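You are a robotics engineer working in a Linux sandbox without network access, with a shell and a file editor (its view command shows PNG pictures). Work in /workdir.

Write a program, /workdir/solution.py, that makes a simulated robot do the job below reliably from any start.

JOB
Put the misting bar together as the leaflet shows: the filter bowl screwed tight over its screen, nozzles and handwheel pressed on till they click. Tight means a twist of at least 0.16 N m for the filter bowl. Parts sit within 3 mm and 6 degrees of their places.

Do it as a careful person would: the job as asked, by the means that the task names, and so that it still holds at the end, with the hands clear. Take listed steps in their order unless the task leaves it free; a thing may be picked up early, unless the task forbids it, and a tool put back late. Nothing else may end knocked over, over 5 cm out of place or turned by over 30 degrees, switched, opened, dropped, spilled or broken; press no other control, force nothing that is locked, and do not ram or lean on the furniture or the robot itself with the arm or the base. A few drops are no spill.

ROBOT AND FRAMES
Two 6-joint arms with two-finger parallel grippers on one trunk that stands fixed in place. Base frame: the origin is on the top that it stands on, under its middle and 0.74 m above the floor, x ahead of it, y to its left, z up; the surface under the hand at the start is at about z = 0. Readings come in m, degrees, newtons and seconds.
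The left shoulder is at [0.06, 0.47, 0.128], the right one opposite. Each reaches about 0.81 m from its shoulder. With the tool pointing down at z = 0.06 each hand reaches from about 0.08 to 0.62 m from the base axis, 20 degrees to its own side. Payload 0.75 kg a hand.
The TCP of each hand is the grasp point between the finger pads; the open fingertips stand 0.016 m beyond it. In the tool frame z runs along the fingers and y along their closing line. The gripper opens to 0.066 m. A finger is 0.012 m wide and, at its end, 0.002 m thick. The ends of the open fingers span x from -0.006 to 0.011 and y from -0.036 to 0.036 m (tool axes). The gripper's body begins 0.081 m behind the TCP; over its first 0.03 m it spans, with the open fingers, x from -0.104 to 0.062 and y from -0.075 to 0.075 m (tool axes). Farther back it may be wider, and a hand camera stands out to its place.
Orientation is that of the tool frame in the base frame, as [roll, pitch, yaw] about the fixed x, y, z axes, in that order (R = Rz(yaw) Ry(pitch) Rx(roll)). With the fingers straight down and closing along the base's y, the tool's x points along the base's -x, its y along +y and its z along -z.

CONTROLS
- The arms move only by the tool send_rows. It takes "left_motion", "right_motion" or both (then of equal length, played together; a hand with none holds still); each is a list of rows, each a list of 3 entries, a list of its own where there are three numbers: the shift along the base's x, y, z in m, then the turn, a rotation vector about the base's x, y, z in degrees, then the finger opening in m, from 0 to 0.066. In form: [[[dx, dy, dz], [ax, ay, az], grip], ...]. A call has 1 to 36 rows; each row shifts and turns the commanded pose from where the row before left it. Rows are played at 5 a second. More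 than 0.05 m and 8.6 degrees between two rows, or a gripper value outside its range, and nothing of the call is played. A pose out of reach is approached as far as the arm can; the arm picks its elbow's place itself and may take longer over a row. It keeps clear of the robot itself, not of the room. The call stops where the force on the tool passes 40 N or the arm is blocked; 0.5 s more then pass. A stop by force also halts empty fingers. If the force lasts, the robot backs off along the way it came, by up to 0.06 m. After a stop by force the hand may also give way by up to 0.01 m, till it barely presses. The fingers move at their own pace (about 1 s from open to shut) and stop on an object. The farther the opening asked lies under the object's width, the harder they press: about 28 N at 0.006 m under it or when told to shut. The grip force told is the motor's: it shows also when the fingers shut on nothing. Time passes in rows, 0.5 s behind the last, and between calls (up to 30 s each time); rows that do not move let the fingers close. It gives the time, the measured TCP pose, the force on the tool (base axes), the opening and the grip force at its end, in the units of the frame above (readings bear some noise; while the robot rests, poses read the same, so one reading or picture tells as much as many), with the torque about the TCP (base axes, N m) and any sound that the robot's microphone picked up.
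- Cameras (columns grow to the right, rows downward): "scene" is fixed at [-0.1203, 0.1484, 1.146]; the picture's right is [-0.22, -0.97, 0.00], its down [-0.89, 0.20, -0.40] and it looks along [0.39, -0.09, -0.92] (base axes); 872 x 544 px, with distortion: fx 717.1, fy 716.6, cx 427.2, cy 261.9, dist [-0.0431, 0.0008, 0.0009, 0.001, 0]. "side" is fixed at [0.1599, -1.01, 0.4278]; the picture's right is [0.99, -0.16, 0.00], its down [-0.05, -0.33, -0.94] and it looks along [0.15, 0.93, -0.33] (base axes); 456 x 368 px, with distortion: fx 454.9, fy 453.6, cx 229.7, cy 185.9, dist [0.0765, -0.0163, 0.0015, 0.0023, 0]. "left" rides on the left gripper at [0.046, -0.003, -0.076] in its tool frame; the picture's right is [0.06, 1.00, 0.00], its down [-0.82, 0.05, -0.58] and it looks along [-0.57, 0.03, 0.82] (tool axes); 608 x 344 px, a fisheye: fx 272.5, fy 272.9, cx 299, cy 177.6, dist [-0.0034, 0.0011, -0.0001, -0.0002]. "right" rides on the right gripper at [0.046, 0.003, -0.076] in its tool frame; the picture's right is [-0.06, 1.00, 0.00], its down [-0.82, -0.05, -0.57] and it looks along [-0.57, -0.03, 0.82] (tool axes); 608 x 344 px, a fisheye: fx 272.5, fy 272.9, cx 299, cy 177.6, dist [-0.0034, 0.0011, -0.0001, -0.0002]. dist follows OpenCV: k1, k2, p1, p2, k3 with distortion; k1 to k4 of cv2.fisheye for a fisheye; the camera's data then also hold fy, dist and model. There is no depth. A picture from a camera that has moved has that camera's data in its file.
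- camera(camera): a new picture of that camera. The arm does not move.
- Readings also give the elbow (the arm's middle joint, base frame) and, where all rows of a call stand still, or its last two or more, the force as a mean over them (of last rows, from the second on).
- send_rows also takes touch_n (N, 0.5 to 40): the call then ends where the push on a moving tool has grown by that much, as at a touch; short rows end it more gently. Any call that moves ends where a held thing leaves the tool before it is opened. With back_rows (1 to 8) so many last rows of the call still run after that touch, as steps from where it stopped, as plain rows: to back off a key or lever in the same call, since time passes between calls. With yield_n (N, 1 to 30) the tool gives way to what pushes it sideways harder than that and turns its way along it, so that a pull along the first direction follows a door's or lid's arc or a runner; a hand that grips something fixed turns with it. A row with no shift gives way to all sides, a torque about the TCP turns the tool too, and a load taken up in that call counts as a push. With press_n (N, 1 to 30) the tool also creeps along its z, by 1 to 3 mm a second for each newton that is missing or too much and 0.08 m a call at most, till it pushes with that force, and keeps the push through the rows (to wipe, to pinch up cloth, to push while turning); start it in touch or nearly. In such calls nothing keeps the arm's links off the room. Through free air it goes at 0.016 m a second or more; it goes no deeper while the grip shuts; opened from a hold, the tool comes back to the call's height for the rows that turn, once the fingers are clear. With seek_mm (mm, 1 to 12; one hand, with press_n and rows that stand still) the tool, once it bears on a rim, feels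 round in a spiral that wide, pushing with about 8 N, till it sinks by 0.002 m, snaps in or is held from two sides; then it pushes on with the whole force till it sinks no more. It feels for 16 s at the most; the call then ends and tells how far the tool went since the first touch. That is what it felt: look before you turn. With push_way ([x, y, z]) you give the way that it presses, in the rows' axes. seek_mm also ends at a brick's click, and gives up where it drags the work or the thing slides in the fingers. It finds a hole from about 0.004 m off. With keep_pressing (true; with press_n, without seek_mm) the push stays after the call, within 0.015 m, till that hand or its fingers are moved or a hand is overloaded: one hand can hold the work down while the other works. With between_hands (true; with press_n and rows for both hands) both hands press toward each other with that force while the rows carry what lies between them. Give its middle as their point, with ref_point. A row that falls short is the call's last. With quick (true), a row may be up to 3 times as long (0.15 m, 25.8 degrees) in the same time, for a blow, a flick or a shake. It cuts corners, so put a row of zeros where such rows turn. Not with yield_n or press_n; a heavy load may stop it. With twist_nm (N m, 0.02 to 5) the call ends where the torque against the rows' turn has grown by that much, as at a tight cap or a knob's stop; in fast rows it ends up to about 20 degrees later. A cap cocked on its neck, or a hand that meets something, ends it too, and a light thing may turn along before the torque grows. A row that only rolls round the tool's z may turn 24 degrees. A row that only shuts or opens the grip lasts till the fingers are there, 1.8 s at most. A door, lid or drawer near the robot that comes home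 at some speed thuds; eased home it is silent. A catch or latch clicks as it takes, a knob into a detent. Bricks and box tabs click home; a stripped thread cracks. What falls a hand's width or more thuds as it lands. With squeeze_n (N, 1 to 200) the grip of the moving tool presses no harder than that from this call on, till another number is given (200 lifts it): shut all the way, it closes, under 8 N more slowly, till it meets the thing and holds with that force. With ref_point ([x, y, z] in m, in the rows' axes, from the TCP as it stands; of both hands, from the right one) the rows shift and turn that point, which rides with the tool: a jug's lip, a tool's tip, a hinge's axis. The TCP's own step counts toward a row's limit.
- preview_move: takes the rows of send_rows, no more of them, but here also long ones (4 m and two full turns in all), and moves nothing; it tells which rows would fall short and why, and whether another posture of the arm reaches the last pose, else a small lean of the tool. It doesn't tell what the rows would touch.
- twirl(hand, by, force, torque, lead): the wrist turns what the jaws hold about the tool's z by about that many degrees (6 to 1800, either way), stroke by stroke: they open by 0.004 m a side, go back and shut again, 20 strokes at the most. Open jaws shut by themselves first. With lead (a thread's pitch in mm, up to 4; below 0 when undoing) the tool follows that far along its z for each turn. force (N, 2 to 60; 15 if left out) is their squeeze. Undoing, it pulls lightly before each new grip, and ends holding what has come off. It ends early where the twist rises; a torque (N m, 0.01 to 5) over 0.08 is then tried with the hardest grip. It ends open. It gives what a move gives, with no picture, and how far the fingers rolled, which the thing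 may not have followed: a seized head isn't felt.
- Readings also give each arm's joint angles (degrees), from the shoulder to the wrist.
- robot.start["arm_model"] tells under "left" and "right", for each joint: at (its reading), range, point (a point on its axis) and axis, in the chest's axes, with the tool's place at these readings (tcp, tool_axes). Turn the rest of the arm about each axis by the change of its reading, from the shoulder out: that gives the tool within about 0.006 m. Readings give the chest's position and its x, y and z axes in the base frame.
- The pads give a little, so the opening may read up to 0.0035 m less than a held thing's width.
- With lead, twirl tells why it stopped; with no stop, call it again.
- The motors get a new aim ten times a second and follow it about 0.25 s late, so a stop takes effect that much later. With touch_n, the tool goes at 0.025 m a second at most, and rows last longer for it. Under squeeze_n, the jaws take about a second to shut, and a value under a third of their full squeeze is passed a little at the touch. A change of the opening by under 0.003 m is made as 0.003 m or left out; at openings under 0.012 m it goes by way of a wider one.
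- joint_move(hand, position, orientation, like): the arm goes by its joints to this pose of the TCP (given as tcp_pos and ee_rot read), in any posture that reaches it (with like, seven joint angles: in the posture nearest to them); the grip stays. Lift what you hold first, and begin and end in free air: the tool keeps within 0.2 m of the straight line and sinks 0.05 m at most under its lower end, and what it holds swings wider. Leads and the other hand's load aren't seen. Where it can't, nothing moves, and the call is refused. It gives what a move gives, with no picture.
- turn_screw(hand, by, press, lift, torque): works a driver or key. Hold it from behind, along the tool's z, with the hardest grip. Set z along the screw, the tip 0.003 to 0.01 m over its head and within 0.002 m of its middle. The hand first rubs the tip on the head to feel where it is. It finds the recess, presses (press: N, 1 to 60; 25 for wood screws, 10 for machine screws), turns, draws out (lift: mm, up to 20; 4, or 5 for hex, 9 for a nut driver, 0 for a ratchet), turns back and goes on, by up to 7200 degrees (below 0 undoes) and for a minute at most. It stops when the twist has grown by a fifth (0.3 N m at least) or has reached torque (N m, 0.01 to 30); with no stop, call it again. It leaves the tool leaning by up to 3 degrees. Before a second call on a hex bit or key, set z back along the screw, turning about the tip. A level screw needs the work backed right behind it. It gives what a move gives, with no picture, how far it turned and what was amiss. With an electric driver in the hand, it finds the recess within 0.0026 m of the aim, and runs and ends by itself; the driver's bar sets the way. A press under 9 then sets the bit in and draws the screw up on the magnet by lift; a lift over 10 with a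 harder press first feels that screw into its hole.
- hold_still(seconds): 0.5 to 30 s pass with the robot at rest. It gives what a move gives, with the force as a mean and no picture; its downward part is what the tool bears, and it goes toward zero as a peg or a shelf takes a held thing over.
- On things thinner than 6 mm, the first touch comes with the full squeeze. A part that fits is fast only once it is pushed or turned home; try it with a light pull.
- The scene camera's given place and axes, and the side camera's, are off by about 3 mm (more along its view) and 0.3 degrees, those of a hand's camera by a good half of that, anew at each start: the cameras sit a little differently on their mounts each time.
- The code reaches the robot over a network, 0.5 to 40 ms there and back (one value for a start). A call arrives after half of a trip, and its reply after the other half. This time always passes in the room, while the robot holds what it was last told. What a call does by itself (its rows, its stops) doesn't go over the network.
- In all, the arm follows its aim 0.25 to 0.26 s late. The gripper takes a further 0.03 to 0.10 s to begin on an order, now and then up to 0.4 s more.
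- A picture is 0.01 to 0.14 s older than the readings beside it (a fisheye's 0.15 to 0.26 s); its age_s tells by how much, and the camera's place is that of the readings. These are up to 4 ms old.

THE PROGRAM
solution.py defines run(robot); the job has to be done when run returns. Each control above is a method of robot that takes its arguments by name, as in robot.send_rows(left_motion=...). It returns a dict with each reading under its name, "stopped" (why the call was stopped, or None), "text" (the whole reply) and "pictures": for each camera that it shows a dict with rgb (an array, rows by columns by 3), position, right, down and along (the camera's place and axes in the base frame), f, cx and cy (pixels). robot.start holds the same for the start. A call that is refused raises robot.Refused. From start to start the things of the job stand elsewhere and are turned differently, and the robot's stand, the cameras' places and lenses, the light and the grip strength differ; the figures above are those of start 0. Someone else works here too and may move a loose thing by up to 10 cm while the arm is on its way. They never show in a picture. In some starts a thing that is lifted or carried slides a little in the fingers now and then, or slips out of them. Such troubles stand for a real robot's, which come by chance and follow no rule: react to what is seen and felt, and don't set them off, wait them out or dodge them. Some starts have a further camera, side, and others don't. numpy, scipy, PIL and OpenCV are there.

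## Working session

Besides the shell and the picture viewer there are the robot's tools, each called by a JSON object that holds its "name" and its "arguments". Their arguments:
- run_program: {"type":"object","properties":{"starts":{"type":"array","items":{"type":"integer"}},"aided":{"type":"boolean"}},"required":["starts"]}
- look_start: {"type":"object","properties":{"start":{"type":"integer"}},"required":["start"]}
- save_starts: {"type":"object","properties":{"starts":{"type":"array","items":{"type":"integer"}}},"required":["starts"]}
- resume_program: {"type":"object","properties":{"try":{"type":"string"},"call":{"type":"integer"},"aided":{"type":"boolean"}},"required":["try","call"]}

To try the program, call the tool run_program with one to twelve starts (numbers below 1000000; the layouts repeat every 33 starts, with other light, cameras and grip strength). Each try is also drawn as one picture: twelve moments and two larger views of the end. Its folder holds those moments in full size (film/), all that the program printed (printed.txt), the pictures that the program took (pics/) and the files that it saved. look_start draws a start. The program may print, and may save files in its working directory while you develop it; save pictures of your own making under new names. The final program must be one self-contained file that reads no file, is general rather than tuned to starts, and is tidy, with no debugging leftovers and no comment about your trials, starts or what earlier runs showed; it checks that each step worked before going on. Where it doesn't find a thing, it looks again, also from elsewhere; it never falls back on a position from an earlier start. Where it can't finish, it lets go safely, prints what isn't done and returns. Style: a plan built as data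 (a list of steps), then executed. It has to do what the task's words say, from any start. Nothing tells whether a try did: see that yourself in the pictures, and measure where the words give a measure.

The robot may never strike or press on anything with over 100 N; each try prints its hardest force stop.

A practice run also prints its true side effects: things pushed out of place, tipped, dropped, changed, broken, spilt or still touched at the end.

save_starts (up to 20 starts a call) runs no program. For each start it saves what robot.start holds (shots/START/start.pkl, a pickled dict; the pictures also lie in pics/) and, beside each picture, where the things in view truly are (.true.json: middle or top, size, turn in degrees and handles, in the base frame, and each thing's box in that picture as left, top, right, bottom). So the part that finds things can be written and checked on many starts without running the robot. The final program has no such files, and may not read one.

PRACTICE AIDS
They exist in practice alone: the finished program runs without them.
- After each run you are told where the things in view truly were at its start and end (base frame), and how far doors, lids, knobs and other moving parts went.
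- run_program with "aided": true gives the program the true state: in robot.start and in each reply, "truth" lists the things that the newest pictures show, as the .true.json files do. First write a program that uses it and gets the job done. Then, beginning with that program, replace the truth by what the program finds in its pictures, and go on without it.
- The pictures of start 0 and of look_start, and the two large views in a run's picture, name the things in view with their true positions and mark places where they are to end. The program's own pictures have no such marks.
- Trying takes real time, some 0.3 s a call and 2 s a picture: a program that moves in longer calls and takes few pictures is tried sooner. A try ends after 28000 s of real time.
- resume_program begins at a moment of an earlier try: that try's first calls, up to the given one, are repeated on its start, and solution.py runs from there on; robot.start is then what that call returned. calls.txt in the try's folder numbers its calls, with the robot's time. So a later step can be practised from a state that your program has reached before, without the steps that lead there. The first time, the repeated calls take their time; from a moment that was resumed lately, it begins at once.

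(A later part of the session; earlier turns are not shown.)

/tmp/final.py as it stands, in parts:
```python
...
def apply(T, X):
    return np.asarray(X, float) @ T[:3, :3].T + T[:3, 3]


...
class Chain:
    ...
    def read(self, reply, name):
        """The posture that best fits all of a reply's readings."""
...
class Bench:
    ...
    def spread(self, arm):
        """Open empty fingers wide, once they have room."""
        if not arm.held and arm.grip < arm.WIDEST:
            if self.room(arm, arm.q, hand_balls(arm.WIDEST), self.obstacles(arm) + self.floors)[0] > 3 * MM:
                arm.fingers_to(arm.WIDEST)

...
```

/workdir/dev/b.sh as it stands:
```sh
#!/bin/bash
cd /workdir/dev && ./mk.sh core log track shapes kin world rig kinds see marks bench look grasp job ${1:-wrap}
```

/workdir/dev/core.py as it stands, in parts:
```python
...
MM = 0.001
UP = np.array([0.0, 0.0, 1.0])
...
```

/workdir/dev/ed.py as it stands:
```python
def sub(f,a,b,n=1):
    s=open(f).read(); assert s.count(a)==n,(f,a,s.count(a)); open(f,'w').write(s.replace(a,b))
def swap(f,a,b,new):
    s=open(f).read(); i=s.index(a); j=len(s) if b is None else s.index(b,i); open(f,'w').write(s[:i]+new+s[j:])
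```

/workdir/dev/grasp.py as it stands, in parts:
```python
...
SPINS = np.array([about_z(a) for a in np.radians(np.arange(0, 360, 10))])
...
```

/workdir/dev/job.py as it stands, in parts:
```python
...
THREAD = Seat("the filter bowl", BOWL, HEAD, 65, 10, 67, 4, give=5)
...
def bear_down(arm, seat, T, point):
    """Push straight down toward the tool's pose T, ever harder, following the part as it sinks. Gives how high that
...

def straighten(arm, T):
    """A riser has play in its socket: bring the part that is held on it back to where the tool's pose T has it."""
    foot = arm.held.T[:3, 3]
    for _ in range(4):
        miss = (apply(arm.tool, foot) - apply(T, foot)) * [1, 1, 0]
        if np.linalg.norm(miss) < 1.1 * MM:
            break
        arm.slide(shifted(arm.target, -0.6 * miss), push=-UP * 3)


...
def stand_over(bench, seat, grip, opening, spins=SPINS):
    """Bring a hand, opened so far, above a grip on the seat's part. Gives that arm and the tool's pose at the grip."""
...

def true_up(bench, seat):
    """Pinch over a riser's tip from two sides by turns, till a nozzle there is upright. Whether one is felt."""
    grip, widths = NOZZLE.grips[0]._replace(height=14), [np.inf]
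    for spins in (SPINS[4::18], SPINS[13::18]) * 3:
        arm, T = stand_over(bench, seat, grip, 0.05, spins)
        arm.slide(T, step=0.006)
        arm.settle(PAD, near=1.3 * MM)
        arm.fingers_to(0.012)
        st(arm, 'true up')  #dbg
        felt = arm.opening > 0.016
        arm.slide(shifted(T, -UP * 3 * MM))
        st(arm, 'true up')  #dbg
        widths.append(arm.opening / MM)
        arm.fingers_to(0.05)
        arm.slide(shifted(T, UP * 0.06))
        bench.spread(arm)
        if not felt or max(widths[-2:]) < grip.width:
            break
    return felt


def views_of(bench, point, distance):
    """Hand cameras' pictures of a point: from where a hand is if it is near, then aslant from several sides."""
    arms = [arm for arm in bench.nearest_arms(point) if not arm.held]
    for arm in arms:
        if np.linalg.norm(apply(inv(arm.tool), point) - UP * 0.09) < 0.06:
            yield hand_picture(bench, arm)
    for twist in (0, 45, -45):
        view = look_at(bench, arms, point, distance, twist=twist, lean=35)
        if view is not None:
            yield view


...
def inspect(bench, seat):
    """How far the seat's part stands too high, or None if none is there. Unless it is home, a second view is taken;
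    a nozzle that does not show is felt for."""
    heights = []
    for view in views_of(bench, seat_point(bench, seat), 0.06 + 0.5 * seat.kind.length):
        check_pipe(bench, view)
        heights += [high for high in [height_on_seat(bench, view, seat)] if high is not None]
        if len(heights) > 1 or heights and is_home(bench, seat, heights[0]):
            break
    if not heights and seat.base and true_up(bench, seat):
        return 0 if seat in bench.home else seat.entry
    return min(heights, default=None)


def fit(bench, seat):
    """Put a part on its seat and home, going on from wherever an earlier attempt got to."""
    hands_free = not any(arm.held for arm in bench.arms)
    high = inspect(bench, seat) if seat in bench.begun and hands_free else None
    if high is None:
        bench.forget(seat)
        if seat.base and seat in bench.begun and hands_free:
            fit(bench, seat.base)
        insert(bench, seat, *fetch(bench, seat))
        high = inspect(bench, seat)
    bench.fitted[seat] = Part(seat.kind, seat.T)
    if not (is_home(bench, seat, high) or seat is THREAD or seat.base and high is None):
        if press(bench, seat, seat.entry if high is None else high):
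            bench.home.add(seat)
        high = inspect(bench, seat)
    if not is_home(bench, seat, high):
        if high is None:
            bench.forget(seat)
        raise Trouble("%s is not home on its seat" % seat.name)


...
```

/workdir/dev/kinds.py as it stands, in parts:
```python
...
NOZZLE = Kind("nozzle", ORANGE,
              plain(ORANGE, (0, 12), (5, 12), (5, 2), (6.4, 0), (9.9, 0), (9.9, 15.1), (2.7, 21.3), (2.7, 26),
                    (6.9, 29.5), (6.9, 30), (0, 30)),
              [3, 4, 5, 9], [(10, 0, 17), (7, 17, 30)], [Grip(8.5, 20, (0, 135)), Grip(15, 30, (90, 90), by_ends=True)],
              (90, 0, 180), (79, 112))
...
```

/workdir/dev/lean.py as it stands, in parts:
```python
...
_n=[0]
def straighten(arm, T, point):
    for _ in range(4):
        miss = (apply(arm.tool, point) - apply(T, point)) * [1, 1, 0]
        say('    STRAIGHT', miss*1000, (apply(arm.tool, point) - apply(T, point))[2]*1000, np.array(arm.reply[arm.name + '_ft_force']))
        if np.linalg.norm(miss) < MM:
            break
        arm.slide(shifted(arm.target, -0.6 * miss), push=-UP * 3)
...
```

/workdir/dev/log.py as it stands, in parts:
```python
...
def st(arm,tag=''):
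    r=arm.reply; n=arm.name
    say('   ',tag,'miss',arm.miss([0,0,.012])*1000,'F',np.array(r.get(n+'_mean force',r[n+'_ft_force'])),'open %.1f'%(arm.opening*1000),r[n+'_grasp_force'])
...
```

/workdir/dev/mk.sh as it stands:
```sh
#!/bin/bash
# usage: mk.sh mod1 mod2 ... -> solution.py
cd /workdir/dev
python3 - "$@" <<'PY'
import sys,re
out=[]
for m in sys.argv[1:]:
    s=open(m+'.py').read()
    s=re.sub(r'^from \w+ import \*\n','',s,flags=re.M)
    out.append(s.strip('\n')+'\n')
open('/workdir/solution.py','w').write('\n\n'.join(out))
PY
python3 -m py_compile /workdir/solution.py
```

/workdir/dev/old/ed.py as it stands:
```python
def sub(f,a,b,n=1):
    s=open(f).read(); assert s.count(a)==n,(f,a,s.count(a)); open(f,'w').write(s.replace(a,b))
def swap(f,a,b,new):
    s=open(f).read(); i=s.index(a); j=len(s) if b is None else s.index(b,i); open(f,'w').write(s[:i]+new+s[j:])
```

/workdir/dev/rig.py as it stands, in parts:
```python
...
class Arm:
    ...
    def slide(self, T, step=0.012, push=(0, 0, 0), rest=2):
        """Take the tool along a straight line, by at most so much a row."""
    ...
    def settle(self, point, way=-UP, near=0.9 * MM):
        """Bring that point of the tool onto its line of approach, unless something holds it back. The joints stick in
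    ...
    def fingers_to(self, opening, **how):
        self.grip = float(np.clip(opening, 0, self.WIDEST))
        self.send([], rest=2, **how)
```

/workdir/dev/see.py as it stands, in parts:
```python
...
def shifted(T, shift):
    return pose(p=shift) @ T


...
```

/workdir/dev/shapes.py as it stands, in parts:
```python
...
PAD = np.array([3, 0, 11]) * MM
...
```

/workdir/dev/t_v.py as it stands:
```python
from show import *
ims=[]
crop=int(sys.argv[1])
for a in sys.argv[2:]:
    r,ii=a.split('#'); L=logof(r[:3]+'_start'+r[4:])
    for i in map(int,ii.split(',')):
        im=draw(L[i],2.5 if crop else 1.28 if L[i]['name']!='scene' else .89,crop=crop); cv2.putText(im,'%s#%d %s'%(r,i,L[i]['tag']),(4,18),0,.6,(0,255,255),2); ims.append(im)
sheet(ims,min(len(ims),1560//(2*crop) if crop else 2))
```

```bash
cd /workdir/dev && awk '/STEP press nozzle 2 on 0/,/STEP press nozzle 3/' $(ls -d ../runs/*_start195 | tail -1)/out.txt | grep -v "pipe right" | cut -c1-150
```

```text
 854 STEP press nozzle 2 on 0 (real 107 s)
 860     seat nozzle 2 0.11 [-0.49  0.18 -0.    0.53  0.9   6.23] #13
 860     seat nozzle 2 0.12 [-0.37  0.3  -0.    0.66  0.76  6.48] #14
 864     seat nozzle 2 0.25 [-0.43 -0.62  0.   -0.57  1.77  3.93] #16
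 864     seat nozzle 2 0.26 [-0.56 -0.38  0.   -0.33  1.86  4.35] #17
 871     seat nozzle 2 0.14 [-0.21  0.99 -0.    0.87  0.42  9.18] #19
 871     seat nozzle 2 0.14 [-0.1   0.55  0.    1.29  0.34 11.56] #20
 890     true up miss [ 0.    0.6  -1.96] F [0.52 0.12 1.5 ] open 22.8 8.0
 891     true up miss [0.19 1.01 0.72] F [0.35 0.01 3.87] open 22.4 7.8
 908     true up miss [ 2.15 -1.29 -2.35] F [ 0.44 -0.24  0.91] open 23.1 2.8
 909     true up miss [ 2.56 -0.92 -0.67] F [0.49 0.56 1.14] open 19.0 7.9
 927     true up miss [-1.09 -0.87 -2.79] F [-0.27 -0.47  0.68] open 19.0 7.7
 928     true up miss [-0.16  0.82  0.12] F [-0.35  0.14  1.35] open 19.0 8.6
 945       push 0 h 8.23 side [0.9  0.86] [1.  1.  3.5] open 0.0
 946       push 0 h 6.81 side [1.46 1.13] [0.5 1.  9.5] open 0.0
 948       push 7.0 h 6.11 side [1.24 0.88] [ 0.3  0.5 10.9] open 0.0
 949       push 14.0 h 5.72 side [1.77 0.35] [ 0.8  0.3 10.2] open 0.0
 950       push 21.0 h 3.71 side [ 4.37 -1.41] [ 1.8 -0.6 18.9] open 0.0
 952       push 26.0 h 3.32 side [ 5.37 -1.28] [ 2.6  0.2 27.8] open 0.0
 953       push 31.0 h 2.91 side [ 5.93 -1.59] [ 2.9  0.2 37.1] open 0.0
 959     seat nozzle 2 0.36 [ 1.   -0.23 -0.   -0.98 -1.44  4.64] #26
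 959     seat nozzle 2 0.36 [ 0.89 -0.07  0.   -0.48 -1.65  7.91] #27
 964     seat nozzle 2 0.24 [ 0.08 -0.01  0.   -0.2  -0.2   3.87] #29
 964     seat nozzle 2 0.24 [ 0.07  0.21  0.    0.04 -0.3   4.26] #30
 968     seat nozzle 2 0.28 [-1.79 -0.31 -0.   -0.26  0.94  4.24] #32
 968     seat nozzle 2 0.25 [-1.11 -0.15 -0.   -0.08  0.97  4.46] #33
 975     seat nozzle 2 0.24 [-0.36  0.66 -0.    0.47  0.11  3.98] #35
 975     seat nozzle 2 0.24 [-0.25  0.66 -0.    0.57 -0.11  4.3 ] #36
 990     true up miss [ 0.14 -0.94 -3.17] F [-0.22  0.01  0.9 ] open 20.1 7.9
 991     true up miss [ 0.38 -0.38 -0.3 ] F [ 0.11 -0.83  4.93] open 19.7 8.2
1009     true up miss [ 0.51 -0.01 -2.3 ] F [-0.1   0.41  0.53] open 22.8 8.1
1010     true up miss [0.59 0.09 0.7 ] F [-0.4   0.15  3.27] open 22.8 7.8
1030     true up miss [-0.02 -1.53 -1.13] F [-0.21 -0.07  0.79] open 19.7 7.9
1031     true up miss [ 0.01 -1.49  1.85] F [-0.66 -0.76  4.03] open 19.7 7.9
1050     true up miss [-0.16 -0.61 -2.54] F [0.04 0.51 0.82] open 22.8 7.7
1051     true up miss [-0.08 -0.53  0.37] F [-0.72  0.13  3.31] open 22.8 7.5
1069     true up miss [-1.43  0.07 -2.43] F [-0.23 -0.15  0.54] open 19.4 8.2
1070     true up miss [-0.9   1.04  0.48] F [ 0.12 -0.55  5.76] open 19.4 8.2
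1088     true up miss [ 0.67  0.05 -2.52] F [0.19 0.23 0.74] open 22.8 7.8
1089     true up miss [0.85 0.32 0.36] F [-0.09  0.37  5.03] open 22.8 8.3
1094 TROUBLE nozzle 2 is not home on its seat 
1094 STEP press nozzle 2 on 1 (real 353 s)
1099     pipe scene 0.64 329 [ 0.05  0.04 -0.11 -0.12  0.68 -1.54] #43
1099   stock scene #44
1099       nozzle [397.9 -48.5   9.9] tilt 90 head -117 sc 0.72
1099       nozzle [ 146.3 -269.7    9.9] tilt 89 head 175 sc 0.64
1107     seat nozzle 2 0.27 [-0.08 -0.1   0.   -0.26 -0.17  3.73] #46
1107     seat nozzle 2 0.25 [ 0.11 -0.03  0.   -0.15 -0.29  3.94] #47
1111     seat nozzle 2 0.29 [-1.11 -0.35  0.   -0.17  0.5   4.08] #49
1111     seat nozzle 2 0.32 [-1.34 -0.21  0.    0.14  0.41  4.53] #50
1118     seat nozzle 2 0.25 [-0.55  0.08  0.    0.32  0.1   3.74] #52
1118     seat nozzle 2 0.25 [-0.13  0.11 -0.    0.32 -0.17  4.25] #53
1133     true up miss [-0.7  -1.64 -4.15] F [-0.6  -0.75  0.61] open 19.0 8.1
1134     true up miss [-0.57 -1.49 -1.15] F [-1.33 -2.12  3.43] open 19.0 8.1
1151     true up miss [-0.2  -0.71 -3.39] F [-0.14  0.25  0.84] open 22.8 8.3
1153     true up miss [-0.21 -0.85 -0.38] F [-0.18 -0.57  2.11] open 22.8 7.5
1170     true up miss [-0.77 -0.18 -3.38] F [0.34 0.16 0.5 ] open 19.4 7.8
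1171     true up miss [-0.33  0.78 -0.56] F [ 0.28 -0.03  7.75] open 19.4 8.2
1189     true up miss [ 0.6  -0.67 -2.51] F [-0.24 -0.08  0.87] open 22.8 8.2
1190     true up miss [ 0.6  -0.67  0.49] F [-0.34  0.06  2.04] open 22.8 7.7
1208     true up miss [-0.23  0.51 -3.51] F [ 0.25 -0.12  0.98] open 19.4 7.7
1209     true up miss [ 0.17  1.24 -0.51] F [0.6 0.3 6.5] open 19.4 7.8
1227     true up miss [ 0.16 -0.79 -2.7 ] F [-0.01  0.09  1.02] open 22.8 8.0
1228     true up miss [0.82 0.45 0.07] F [-0.28 -0.53  4.79] open 22.8 7.8
1243       push 0 h 7.95 side [0.03 0.12] [0.9 0.3 0.6] open 0.0
1244       push 0 h 4.63 side [-0.16  0.4 ] [-0.5  0.4  4.5] open 0.0
1245       push 0 h 4.62 side [0.17 0.97] [ 0.6 -0.4  4.5] open 0.0
1246       push 7.0 h 4.43 side [0.74 1.27] [ 0.4 -0.1  8.6] open 0.0
1248       push 14.0 h 4.33 side [1.07 1.56] [ 0.4  0.  13.5] open 0.0
1249       push 21.0 h 4.01 side [1.07 1.47] [ 1.5  1.1 21.2] open 0.0
1250       push 26.0 h 4.03 side [0.92 0.94] [-0.3 -0.1 23.9] open 0.0
1252       push 31.0 h 3.71 side [1.25 0.73] [ 2.2  0.4 32.6] open 0.0
1253       push 34.4 h 3.71 side [1.38 0.78] [ 0.3 -0.5 33.6] open 0.0
1254       push 36.8 h 3.62 side [1.26 0.37] [ 1.  -0.4 34.4] open 0.0
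1260     seat nozzle 2 0.34 [ 0.12 -0.18 -0.   -0.97 -0.06  5.83] #62
1260     seat nozzle 2 0.32 [-0.08 -0.07  0.   -0.48 -0.29  9.24] #63
1265     seat nozzle 2 0.26 [-0.16  0.18 -0.    0.04  0.55  4.18] #65
1265     seat nozzle 2 0.26 [ 0.19  0.2  -0.    0.09  0.32  4.47] #66
1269     seat nozzle 2 0.29 [-1.46 -0.25 -0.   -0.47  1.24  3.63] #68
1269     seat nozzle 2 0.29 [-1.12 -0.14  0.   -0.07  0.84  4.2 ] #69
1277     seat nozzle 2 0.21 [ 0.04  0.26 -0.    0.23  0.2   4.58] #71
1277     seat nozzle 2 0.21 [ 0.29  0.24 -0.    0.21  0.02  4.82] #72
1291     true up miss [ 0.49 -0.26 -3.53] F [0.24 0.25 0.64] open 19.4 8.2
1293     true up miss [ 0.77  0.23 -0.66] F [0.34 0.02 5.84] open 19.4 7.7
1310     true up miss [ 0.66 -0.96 -3.6 ] F [-0.05  0.12  0.88] open 22.8 8.5
1311     true up miss [ 0.88  0.72 -1.33] F [-0.21  1.11  4.82] open 21.8 7.9
1330     true up miss [-1.    0.3  -3.78] F [ 0.07 -0.24  0.68] open 19.0 8.3
1331     true up miss [-0.31  1.13 -0.79] F [-0.22 -0.19  6.19] open 19.0 8.3
1349     true up miss [-0.13 -0.87 -2.3 ] F [0.   0.08 1.42] open 22.4 8.5
1350     true up miss [-0.13 -0.87  0.7 ] F [-0.87 -0.87  3.19] open 22.4 7.7
1369     true up miss [-1.61 -1.14 -3.02] F [ 0.2  -0.14  0.83] open 19.4 7.7
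1370     true up miss [-0.96  0.45 -0.12] F [0.09 0.01 5.4 ] open 19.0 8.0
1388     true up miss [-0.14 -0.   -2.4 ] F [-0.04 -0.03  1.38] open 22.4 8.1
1389     true up miss [-0.15  0.08  0.6 ] F [-0.24 -0.04  3.74] open 22.4 8.2
1394 TROUBLE nozzle 2 is not home on its seat 
1394 STEP press nozzle 2 on 2 (real 689 s)
1399     pipe scene 0.65 329 [ 0.02  0.04 -0.12 -0.05  0.18 -0.85] #79
1399   stock scene #80
1399       nozzle [397.8 -48.4   9.9] tilt 90 head -118 sc 0.72
1399       nozzle [ 146.2 -269.7    9.9] tilt 89 head 175 sc 0.64
1408     seat nozzle 2 0.28 [-0.9   0.23  0.    0.13  0.27  3.15] #82
1408     seat nozzle 2 0.27 [-0.57  0.26  0.    0.3   0.06  3.52] #83
1413     seat nozzle 2 0.32 [-1.52 -0.29  0.    0.03  0.15  0.82] #85
1413     seat nozzle 2 0.4 [-1.61 -0.43  0.    0.14 -0.02  4.83] #86
1420     seat nozzle 2 0.24 [-0.17  0.62 -0.    0.38  0.09  3.49] #88
1420     seat nozzle 2 0.22 [-0.14  0.5   0.    0.43 -0.16  3.84] #89
1435     true up miss [ 0.04 -0.37 -3.38] F [-0.03  0.15  0.66] open 19.0 8.3
1436     true up miss [ 0.06 -0.34 -0.36] F [-0.59 -0.48  1.97] open 19.0 8.7
1453     true up miss [-0.49 -0.75 -2.1 ] F [-0.31  0.08  1.18] open 22.4 8.5
1455     true up miss [ 0.3  -0.01  0.84] F [-0.36 -0.58  4.24] open 22.4 8.2
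1473     true up miss [-0.76 -1.11 -2.95] F [0.43 0.15 0.93] open 19.4 7.9
1474     true up miss [-0.05  0.14 -0.25] F [ 0.07 -0.38  5.28] open 19.0 7.7
1492     true up miss [-0.43 -0.09 -3.46] F [-0.3   0.    0.87] open 22.1 8.7
1493     true up miss [-0.09  0.39 -0.55] F [-0.63  0.22  3.13] open 22.1 8.0
1512     true up miss [-0.44 -0.09 -2.91] F [ 0.03 -0.48  1.18] open 19.0 7.8
1513     true up miss [-0.4   0.12  0.1 ] F [-0.03 -1.11  3.15] open 19.0 7.7
1531     true up miss [ 0.02 -0.91 -1.54] F [-0.21 -0.03  0.89] open 22.4 8.6
1532     true up miss [0.62 0.07 1.37] F [0.2  0.51 6.49] open 22.4 7.6
1549       push 0 h 7.66 side [ 0.79 -0.25] [0.4 0.5 1.2] open 0.0
1550       push 0 h 5.15 side [ 1.   -0.11] [0. 0. 4.] open 0.0
1551       push 0 h 4.94 side [1.83 1.19] [0.8 1.8 9.9] open 0.0
1552       push 7.0 h 4.96 side [1.49 0.42] [0.  0.6 8. ] open 0.0
1554       push 14.0 h 4.87 side [1.63 0.5 ] [ 0.1  0.1 12.1] open 0.0
1555       push 21.0 h 4.65 side [2.21 0.32] [ 0.8 -0.2 19.9] open 0.0
1556       push 26.0 h 4.54 side [2.55 0.32] [ 0.5 -0.5 24.7] open 0.0
1558       push 31.0 h 4.33 side [2.78 0.33] [ 1.3  2.4 31.9] open 0.0
1562     far right 2 False [0.29 3.91 7.85]
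1564     seat nozzle 2 0.37 [ 0.23  0.04 -0.   -0.55  0.46  4.58] #98
1564     seat nozzle 2 0.36 [-0.07  0.08  0.   -0.11  0.22  8.46] #99
1569     seat nozzle 2 0.31 [-0.42  0.49  0.    0.12  0.25  4.12] #101
1569     seat nozzle 2 0.32 [-0.4   0.5  -0.    0.35  0.18  4.32] #102
1574     seat nozzle 2 0.32 [-1.54 -0.4   0.   -0.51  1.41  3.1 ] #104
1574     seat nozzle 2 0.32 [-1.51 -0.24 -0.   -0.15  1.31  3.61] #105
1581     seat nozzle 2 0.24 [-0.22 -0.03  0.   -0.13  0.12  4.79] #107
1581     seat nozzle 2 0.24 [-0.08  0.93  0.    0.91  0.01  5.99] #108
1596     true up miss [ 0.91 -0.3  -2.86] F [0.04 0.43 2.36] open 19.4 7.7
1598     true up miss [1.09 0.07 0.02] F [0.13 0.07 7.01] open 19.4 7.4
1615     true up miss [-0.23 -1.43 -4.23] F [ 0.05 -0.02  0.7 ] open 21.8 8.2
1616     true up miss [ 0.02 -0.49 -1.35] F [-0.59 -0.98  0.7 ] open 21.8 7.3
1634     true up miss [-0.98  0.09 -2.92] F [ 0.12 -0.12  1.3 ] open 19.0 8.0
1635     true up miss [-0.33  1.51  0.03] F [ 0.98 -0.02  8.03] open 19.0 8.1
1653     true up miss [ 0.57 -0.27 -1.42] F [0.1  0.47 1.01] open 22.1 8.3
1654     true up miss [0.83 0.15 1.44] F [0.36 0.12 5.62] open 21.8 7.7
1673     true up miss [-0.96 -0.68 -3.55] F [ 0.05 -0.24  0.94] open 19.4 8.4
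1674     true up miss [-0.01  0.54 -0.94] F [-0.12 -0.43  5.69] open 19.4 7.4
1692     true up miss [-0.1  -0.91 -3.07] F [-0.08 -0.06  0.64] open 22.1 8.5
1693     true up miss [-0.1  -0.91 -0.07] F [-1.39 -0.54  2.55] open 21.8 8.2
1698 TROUBLE nozzle 2 is not home on its seat 
1698 END real 1038 s
```

```bash
cd /workdir/dev && python3 - <<'E'
from ed import *
s=open('job.py').read()
a=s.index('def true_up'); b=s.index('def views_of')
s=s[:a]+'''def true_up(bench, seat):
    """Pinch over a riser's tip from two sides by turns till a nozzle there is upright, and push it on in that grip.
    Whether a nozzle is felt."""
    grip, widths = NOZZLE.grips[0]._replace(height=14), [np.inf]
    for spins in (SPINS[4::18], SPINS[13::18]) * 3:
        arm, T = stand_over(bench, seat, grip, 0.05, spins)
        arm.slide(T, step=0.006)
        arm.settle(PAD, near=1.3 * MM)
        arm.fingers_to(0.012, squeeze_n=200)
        st(arm, 'true up')  #dbg
        if arm.opening > grip.width * MM:
            for height in (3, -2):
                arm.slide(shifted(T, UP * height * MM), step=0.003)
                st(arm, 'true up')  #dbg
        widths.append(arm.opening / MM)
        felt, upright = widths[-1] > 16, max(widths[-2:]) < grip.width
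        if felt and upright and bear_down(arm, seat, shifted(T, -UP * 8 * MM), PAD)[1]:
            bench.home.add(seat)
            straighten(arm, T, PAD)
        arm.fingers_to(0.05)
        arm.slide(shifted(T, UP * 0.06))
        bench.spread(arm)
        if upright or not felt:
            return felt
    bench.home.discard(seat)
    return True


'''+s[b:]
open('job.py','w').write(s)
sub('job.py','''def straighten(arm, T):
    """A riser has play in its socket: bring the part that is held on it back to where the tool's pose T has it."""
    foot = arm.held.T[:3, 3]
    for _ in range(4):
        miss = (apply(arm.tool, foot) - apply(T, foot)) * [1, 1, 0]''','''def straighten(arm, T, point):
    """A riser has play in its socket: bring the tool's point that sits on it back to where the pose T has it."""
    for _ in range(4):
        miss = (apply(arm.tool, point) - apply(T, point)) * [1, 1, 0]''')
sub('job.py','''                straighten(arm, T)
''','''                straighten(arm, T, part.T[:3, 3])
''')
sub('job.py','''    a nozzle that does not show is felt for."""''','''    a nozzle that does not show well down its riser is felt for and trued up."""''')
sub('job.py','''    if not heights and seat.base and true_up(bench, seat):''','''    if seat.base and min(heights, default=np.inf) > 3 * MM and true_up(bench, seat):''')
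sub('job.py','''or seat is THREAD or seat.base and high is None):''','''or seat is THREAD or seat.base and (high is None or high > 3 * MM)):''')
E
./mk.sh core log track shapes kin world rig kinds see marks bench look grasp job cock wrap; awk '$2>950 && $2<975' ../runs/041_start195/calls.txt
```

```text
459 950.8 s send_rows
460 952.1 s send_rows
461 953.5 s send_rows
462 955.8 s send_rows
463 957.8 s send_rows
464 959.5 s send_rows
465 959.5 s camera
466 964.1 s send_rows
467 964.1 s camera
468 968.8 s send_rows
469 968.8 s camera
```

{"name": "resume_program", "arguments": {"try": "037_start195", "call": 379}}

```text
start 195: the program ran to its end; ended at 1157 s after 193 calls; force stops 0; side effects: none; picture: runs/042_start195/film.png
truly, at the start (base frame, m): misting pipe middle [0.298, -0.046, 0.04], turned -94.0 degrees; black riser middle [0.435, -0.287, 0.053], turned -90.0 degrees; black riser middle [0.435, -0.339, 0.053], turned -90.0 degrees; black riser middle [0.435, -0.391, 0.053], turned -90.0 degrees; black riser middle [0.435, -0.443, 0.053], turned -90.0 degrees; filter screen middle [0.411, 0.224, 0.037], turned -83.0 degrees; orange mist nozzle middle [0.148, -0.27, 0.01], turned 175.0 degrees; orange mist nozzle middle [0.623, -0.471, 0.01], turned -53.0 degrees; orange mist nozzle middle [0.402, -0.05, 0.01], turned -116.0 degrees; orange mist nozzle middle [0.479, -0.293, 0.018], turned -77.0 degrees; filter bowl middle [0.399, 0.319, 0.04], turned -173.0 degrees; red handwheel middle [0.366, 0.183, 0.022], turned -171.0 degrees; parts board middle [0.363, 0.284, 0.004], turned -83.0 degrees; seed cloth middle [0.326, -0.551, 0.024], its own corners [[0.227, -0.531, 0.014], [0.301, -0.559, 0.001], [0.419, -0.568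, 0.001], [0.319, -0.51, 0.038]], 14% lying open; parts board middle [0.39, -0.365, 0.012], turned -90.0 degrees
truly, at the end (base frame, m): misting pipe middle [0.298, -0.046, 0.04], turned -94.0 degrees; black riser middle [0.288, -0.189, 0.092], turned -44.0 degrees; black riser middle [0.291, -0.141, 0.092], turned -97.0 degrees; black riser middle [0.295, -0.093, 0.092], turned -94.0 degrees; black riser middle [0.298, -0.045, 0.092], turned 56.0 degrees; filter screen middle [0.303, 0.017, 0.087], turned -111.0 degrees; orange mist nozzle middle [0.287, -0.189, 0.142], turned -26.0 degrees; orange mist nozzle middle [0.298, -0.045, 0.142], turned -164.0 degrees; orange mist nozzle middle [0.291, -0.141, 0.142], turned 173.0 degrees; orange mist nozzle middle [0.295, -0.093, 0.142], turned -10.0 degrees; filter bowl middle [0.303, 0.017, 0.088], turned 123.0 degrees; red handwheel middle [0.308, 0.079, 0.08], turned -106.0 degrees; seed cloth middle [0.326, -0.551, 0.024], its own corners [[0.227, -0.531, 0.014], [0.301, -0.559, 0.001], [0.419, -0.568, 0.001], [0.319, -0.51, 0.038]], 14% lying open; parts board middle [0.392, -0.363, 0.012], turned -91.0 degrees; parts board middle [0.363, 0.284, 0.004], turned -83.0 degrees
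```

```bash
cd /workdir/dev && awk '/STEP press nozzle 2 on 0/,/STEP press nozzle 3/' $(ls -d ../runs/*_start195 | tail -1)/out.txt | grep -v "pipe right" | cut -c1-150 | head -70
```

```text
 853 STEP press nozzle 2 on 0 (real 105 s)
 858     seat nozzle 2 0.11 [-0.54  0.31  0.    0.43  0.79  5.58] #13
 858     seat nozzle 2 0.12 [-0.43  0.42  0.    0.61  0.68  6.01] #14
 863     seat nozzle 2 0.26 [-0.82 -0.61 -0.   -0.56  1.84  3.85] #17
 863     seat nozzle 2 0.24 [-0.7  -0.46  0.   -0.31  1.92  4.25] #18
 870     seat nozzle 2 0.13 [-0.26  0.62 -0.    1.12  0.43  9.46] #20
 870     seat nozzle 2 0.12 [-0.24  0.47 -0.    1.08  0.31 10.92] #21
 887     true up miss [-0.1   0.87 -0.96] F [0.83 0.07 2.55] open 22.4 27.5
 889     true up miss [ 0.11  0.92 -0.44] F [ 0.39 -0.01 -1.31] open 18.7 26.8
 890     true up miss [0.22 0.85 2.32] F [ 0.29 -0.41  4.03] open 18.7 26.7
 920     true up miss [ 9.58 -6.86 -2.47] F [ 4.49 -8.07  8.66] open 39.4 26.4
 922     far right 2 True [11.   -7.51  2.95]
 922     true up miss [11.3  -7.74  2.95] F [ 4.08 -8.44  0.18] open 30.9 27.4
 923     far right 2 True [12.1  -8.05  4.73]
 923     true up miss [12.44 -8.28  4.73] F [ 5.68 -9.9   9.29] open 29.9 26.4
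 926     far right 2 True [-11.02   8.42  -2.75]
 939     true up miss [-0.33  0.23 -0.98] F [0.49 0.   1.21] open 18.7 27.3
 956     true up miss [ 0.45 -0.27 -2.32] F [-0.27 -0.36  0.52] open 18.7 27.0
 957       push 0 h 4.51 side [1.05 0.72] [-0.5 -0.1  2.8] open 18.7
 958       push 0 h 3.33 side [1.25 0.86] [0.3 1.3 6.5] open 18.7
 960       push 7.0 h 2.71 side [1.47 1.1 ] [-0.1  1.7  7.2] open 18.7
 961       push 14.0 h 1.32 side [1.02 1.35] [-0.4  0.1 12. ] open 18.7
 962       push 21.0 h -0.97 side [1.12 0.49] [ 0.3  0.6 19.5] open 18.4
 964     heard: snap
 964       push 26.0 h -8.05 side [ 0.89 -0.13] [ 1.1  0.6 19.8] open 18.4
 972 STEP press nozzle 3 on 0 (real 298 s)
```

```bash
cd /workdir/dev && grep "pipe right" ../runs/042_start195/out.txt | awk '$1>872 && $1<975' ; python3 t_v.py 0 042_195#22,23,24,25; awk '$2>895 && $2<930' ../runs/042_start195/calls.txt | tr '\n' ';'
```

```text
 877     pipe right 0.6 351 [ 0.14 -0.06  0.03  0.59  0.6  -0.31] #22
 900     pipe right 0.62 382 [ 0.08 -0.04  0.19 -0.15 -0.13 -0.04] #23
 933     pipe right 0.6 351 [ 0.08 -0.08 -0.07  0.48  0.33 -0.19] #24
 949     pipe right 0.61 375 [ 0.04  0.    0.08 -0.22 -0.06 -0.08] #25
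433 895.4 s send_rows;434 900.4 s send_rows;435 900.5 s camera;436 902.3 s send_rows;437 905.3 s send_rows;438 907.2 s send_rows;439 909.2 s send_rows;440 911.1 s send_rows;441 913.1 s send_rows;442 915.0 s send_rows;443 920.8 s send_rows;444 922.1 s send_rows;445 923.4 s send_rows;446 924.6 s send_rows;447 926.7 s send_rows;448 927.9 s send_rows;
```

View /workdir/dev/a.png

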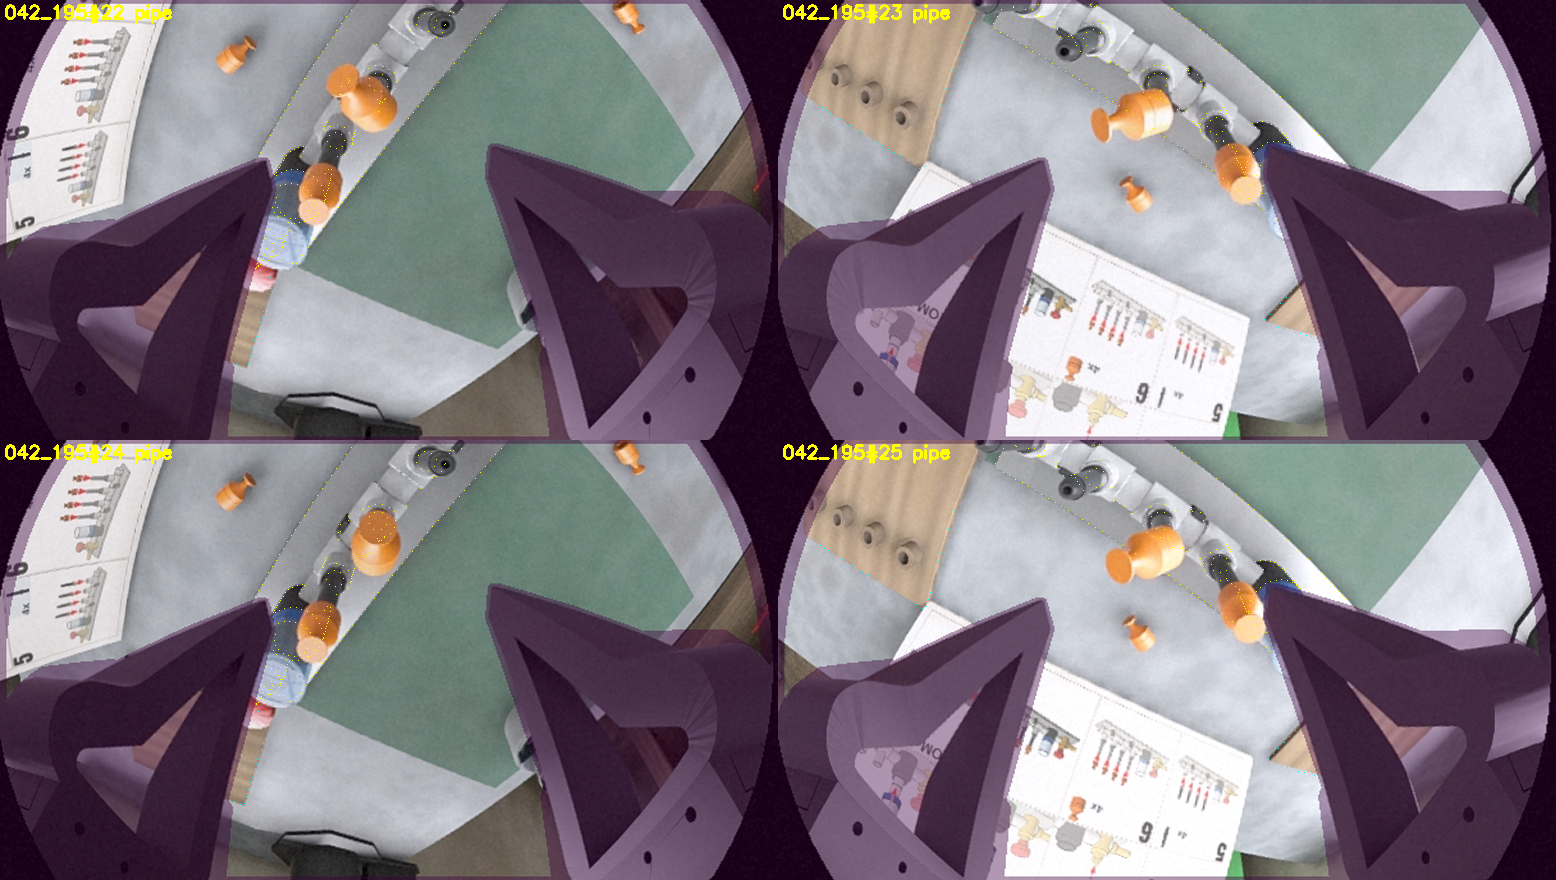

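{"name": "resume_program", "arguments": {"try": "041_start195", "call": 463}}

```text
start 195: the program ran to its end; ended at 1284 s after 159 calls; force stops 0; side effects: none; picture: runs/043_start195/film.png
truly, at the start (base frame, m): misting pipe middle [0.298, -0.046, 0.04], turned -94.0 degrees; black riser middle [0.435, -0.287, 0.053], turned -90.0 degrees; black riser middle [0.435, -0.339, 0.053], turned -90.0 degrees; black riser middle [0.435, -0.391, 0.053], turned -90.0 degrees; black riser middle [0.435, -0.443, 0.053], turned -90.0 degrees; filter screen middle [0.411, 0.224, 0.037], turned -83.0 degrees; orange mist nozzle middle [0.148, -0.27, 0.01], turned 175.0 degrees; orange mist nozzle middle [0.623, -0.471, 0.01], turned -53.0 degrees; orange mist nozzle middle [0.402, -0.05, 0.01], turned -116.0 degrees; orange mist nozzle middle [0.479, -0.293, 0.018], turned -77.0 degrees; filter bowl middle [0.399, 0.319, 0.04], turned -173.0 degrees; red handwheel middle [0.366, 0.183, 0.022], turned -171.0 degrees; parts board middle [0.363, 0.284, 0.004], turned -83.0 degrees; seed cloth middle [0.326, -0.551, 0.024], its own corners [[0.227, -0.531, 0.014], [0.301, -0.559, 0.001], [0.419, -0.568, 0.001], [0.319, -0.51, 0.038]], 14% lying open; parts board middle [0.39, -0.365, 0.012], turned -90.0 degrees
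truly, at the end (base frame, m): misting pipe middle [0.298, -0.046, 0.04], turned -94.0 degrees; black riser middle [0.288, -0.189, 0.092], turned -44.0 degrees; black riser middle [0.291, -0.141, 0.092], turned -96.0 degrees; black riser middle [0.295, -0.093, 0.092], turned -96.0 degrees; black riser middle [0.298, -0.045, 0.092], turned 56.0 degrees; filter screen middle [0.303, 0.017, 0.087], turned -111.0 degrees; orange mist nozzle middle [0.287, -0.189, 0.142], turned -25.0 degrees; orange mist nozzle middle [0.298, -0.045, 0.142], turned -164.0 degrees; orange mist nozzle middle [0.291, -0.141, 0.142], turned 174.0 degrees; orange mist nozzle middle [0.296, -0.093, 0.142], turned -9.0 degrees; filter bowl middle [0.303, 0.017, 0.088], turned 123.0 degrees; red handwheel middle [0.308, 0.078, 0.08], turned -106.0 degrees; seed cloth middle [0.326, -0.551, 0.024], its own corners [[0.227, -0.531, 0.014], [0.301, -0.559, 0.001], [0.419, -0.568, 0.001], [0.319, -0.51, 0.038]], 14% lying open; parts board middle [0.392, -0.363, 0.012], turned -91.0 degrees; parts board middle [0.363, 0.284, 0.004], turned -83.0 degrees
```

```bash
cd /workdir/dev && awk '/STEP press nozzle 2 on 0/,/STEP press nozzle 3/' $(ls -d ../runs/*_start195 | tail -1)/out.txt | grep -v "pipe right" | cut -c1-150 | head -70
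```

```text
1046 STEP press nozzle 2 on 0 (real 307 s)
1051     seat nozzle 2 0.24 [ 0.1   0.08 -0.   -0.19 -0.02  3.25] #13
1051     seat nozzle 2 0.24 [-0.11  0.35  0.    0.17 -0.13  3.81] #14
1056     seat nozzle 2 0.25 [-1.03 -0.26  0.   -0.37  1.01  3.67] #16
1056     seat nozzle 2 0.24 [-0.96 -0.13 -0.   -0.18  1.17  4.03] #17
1063     seat nozzle 2 0.22 [-0.28  0.35  0.    0.29  0.09  3.56] #19
1063     seat nozzle 2 0.21 [-0.1   0.54  0.    0.49 -0.1   3.89] #20
1076     true up miss [ 0.13 -0.65 -0.4 ] F [ 0.13 -0.03  4.5 ] open 19.4 26.9
1093     true up miss [ 0.12 -0.11 -1.17] F [0.02 0.24 5.44] open 21.4 25.2
1094     true up miss [-0.25 -0.33 -1.34] F [-0.1   0.12 -3.8 ] open 19.0 25.3
1096     true up miss [0.93 1.16 3.33] F [-0.36  1.22  9.76] open 19.0 25.3
1097       push 0 h 9.31 side [0.92 1.16] [-1.  -1.1  2.8] open 19.0
1098       push 7.0 h 9.22 side [0.91 1.16] [ 0.7  0.7 10.3] open 19.0
1099       push 14.0 h 8.9 side [0.7  1.36] [ 1.   1.5 13.9] open 19.0
1101     heard: snap
1101       push 21.0 h 5.1 side [0.34 1.29] [ 0.3  0.8 17.4] open 19.0
1108 STEP press nozzle 3 on 0 (real 394 s)
```

```bash
cd /workdir/dev && ./b.sh
```

```text
(no output)
```

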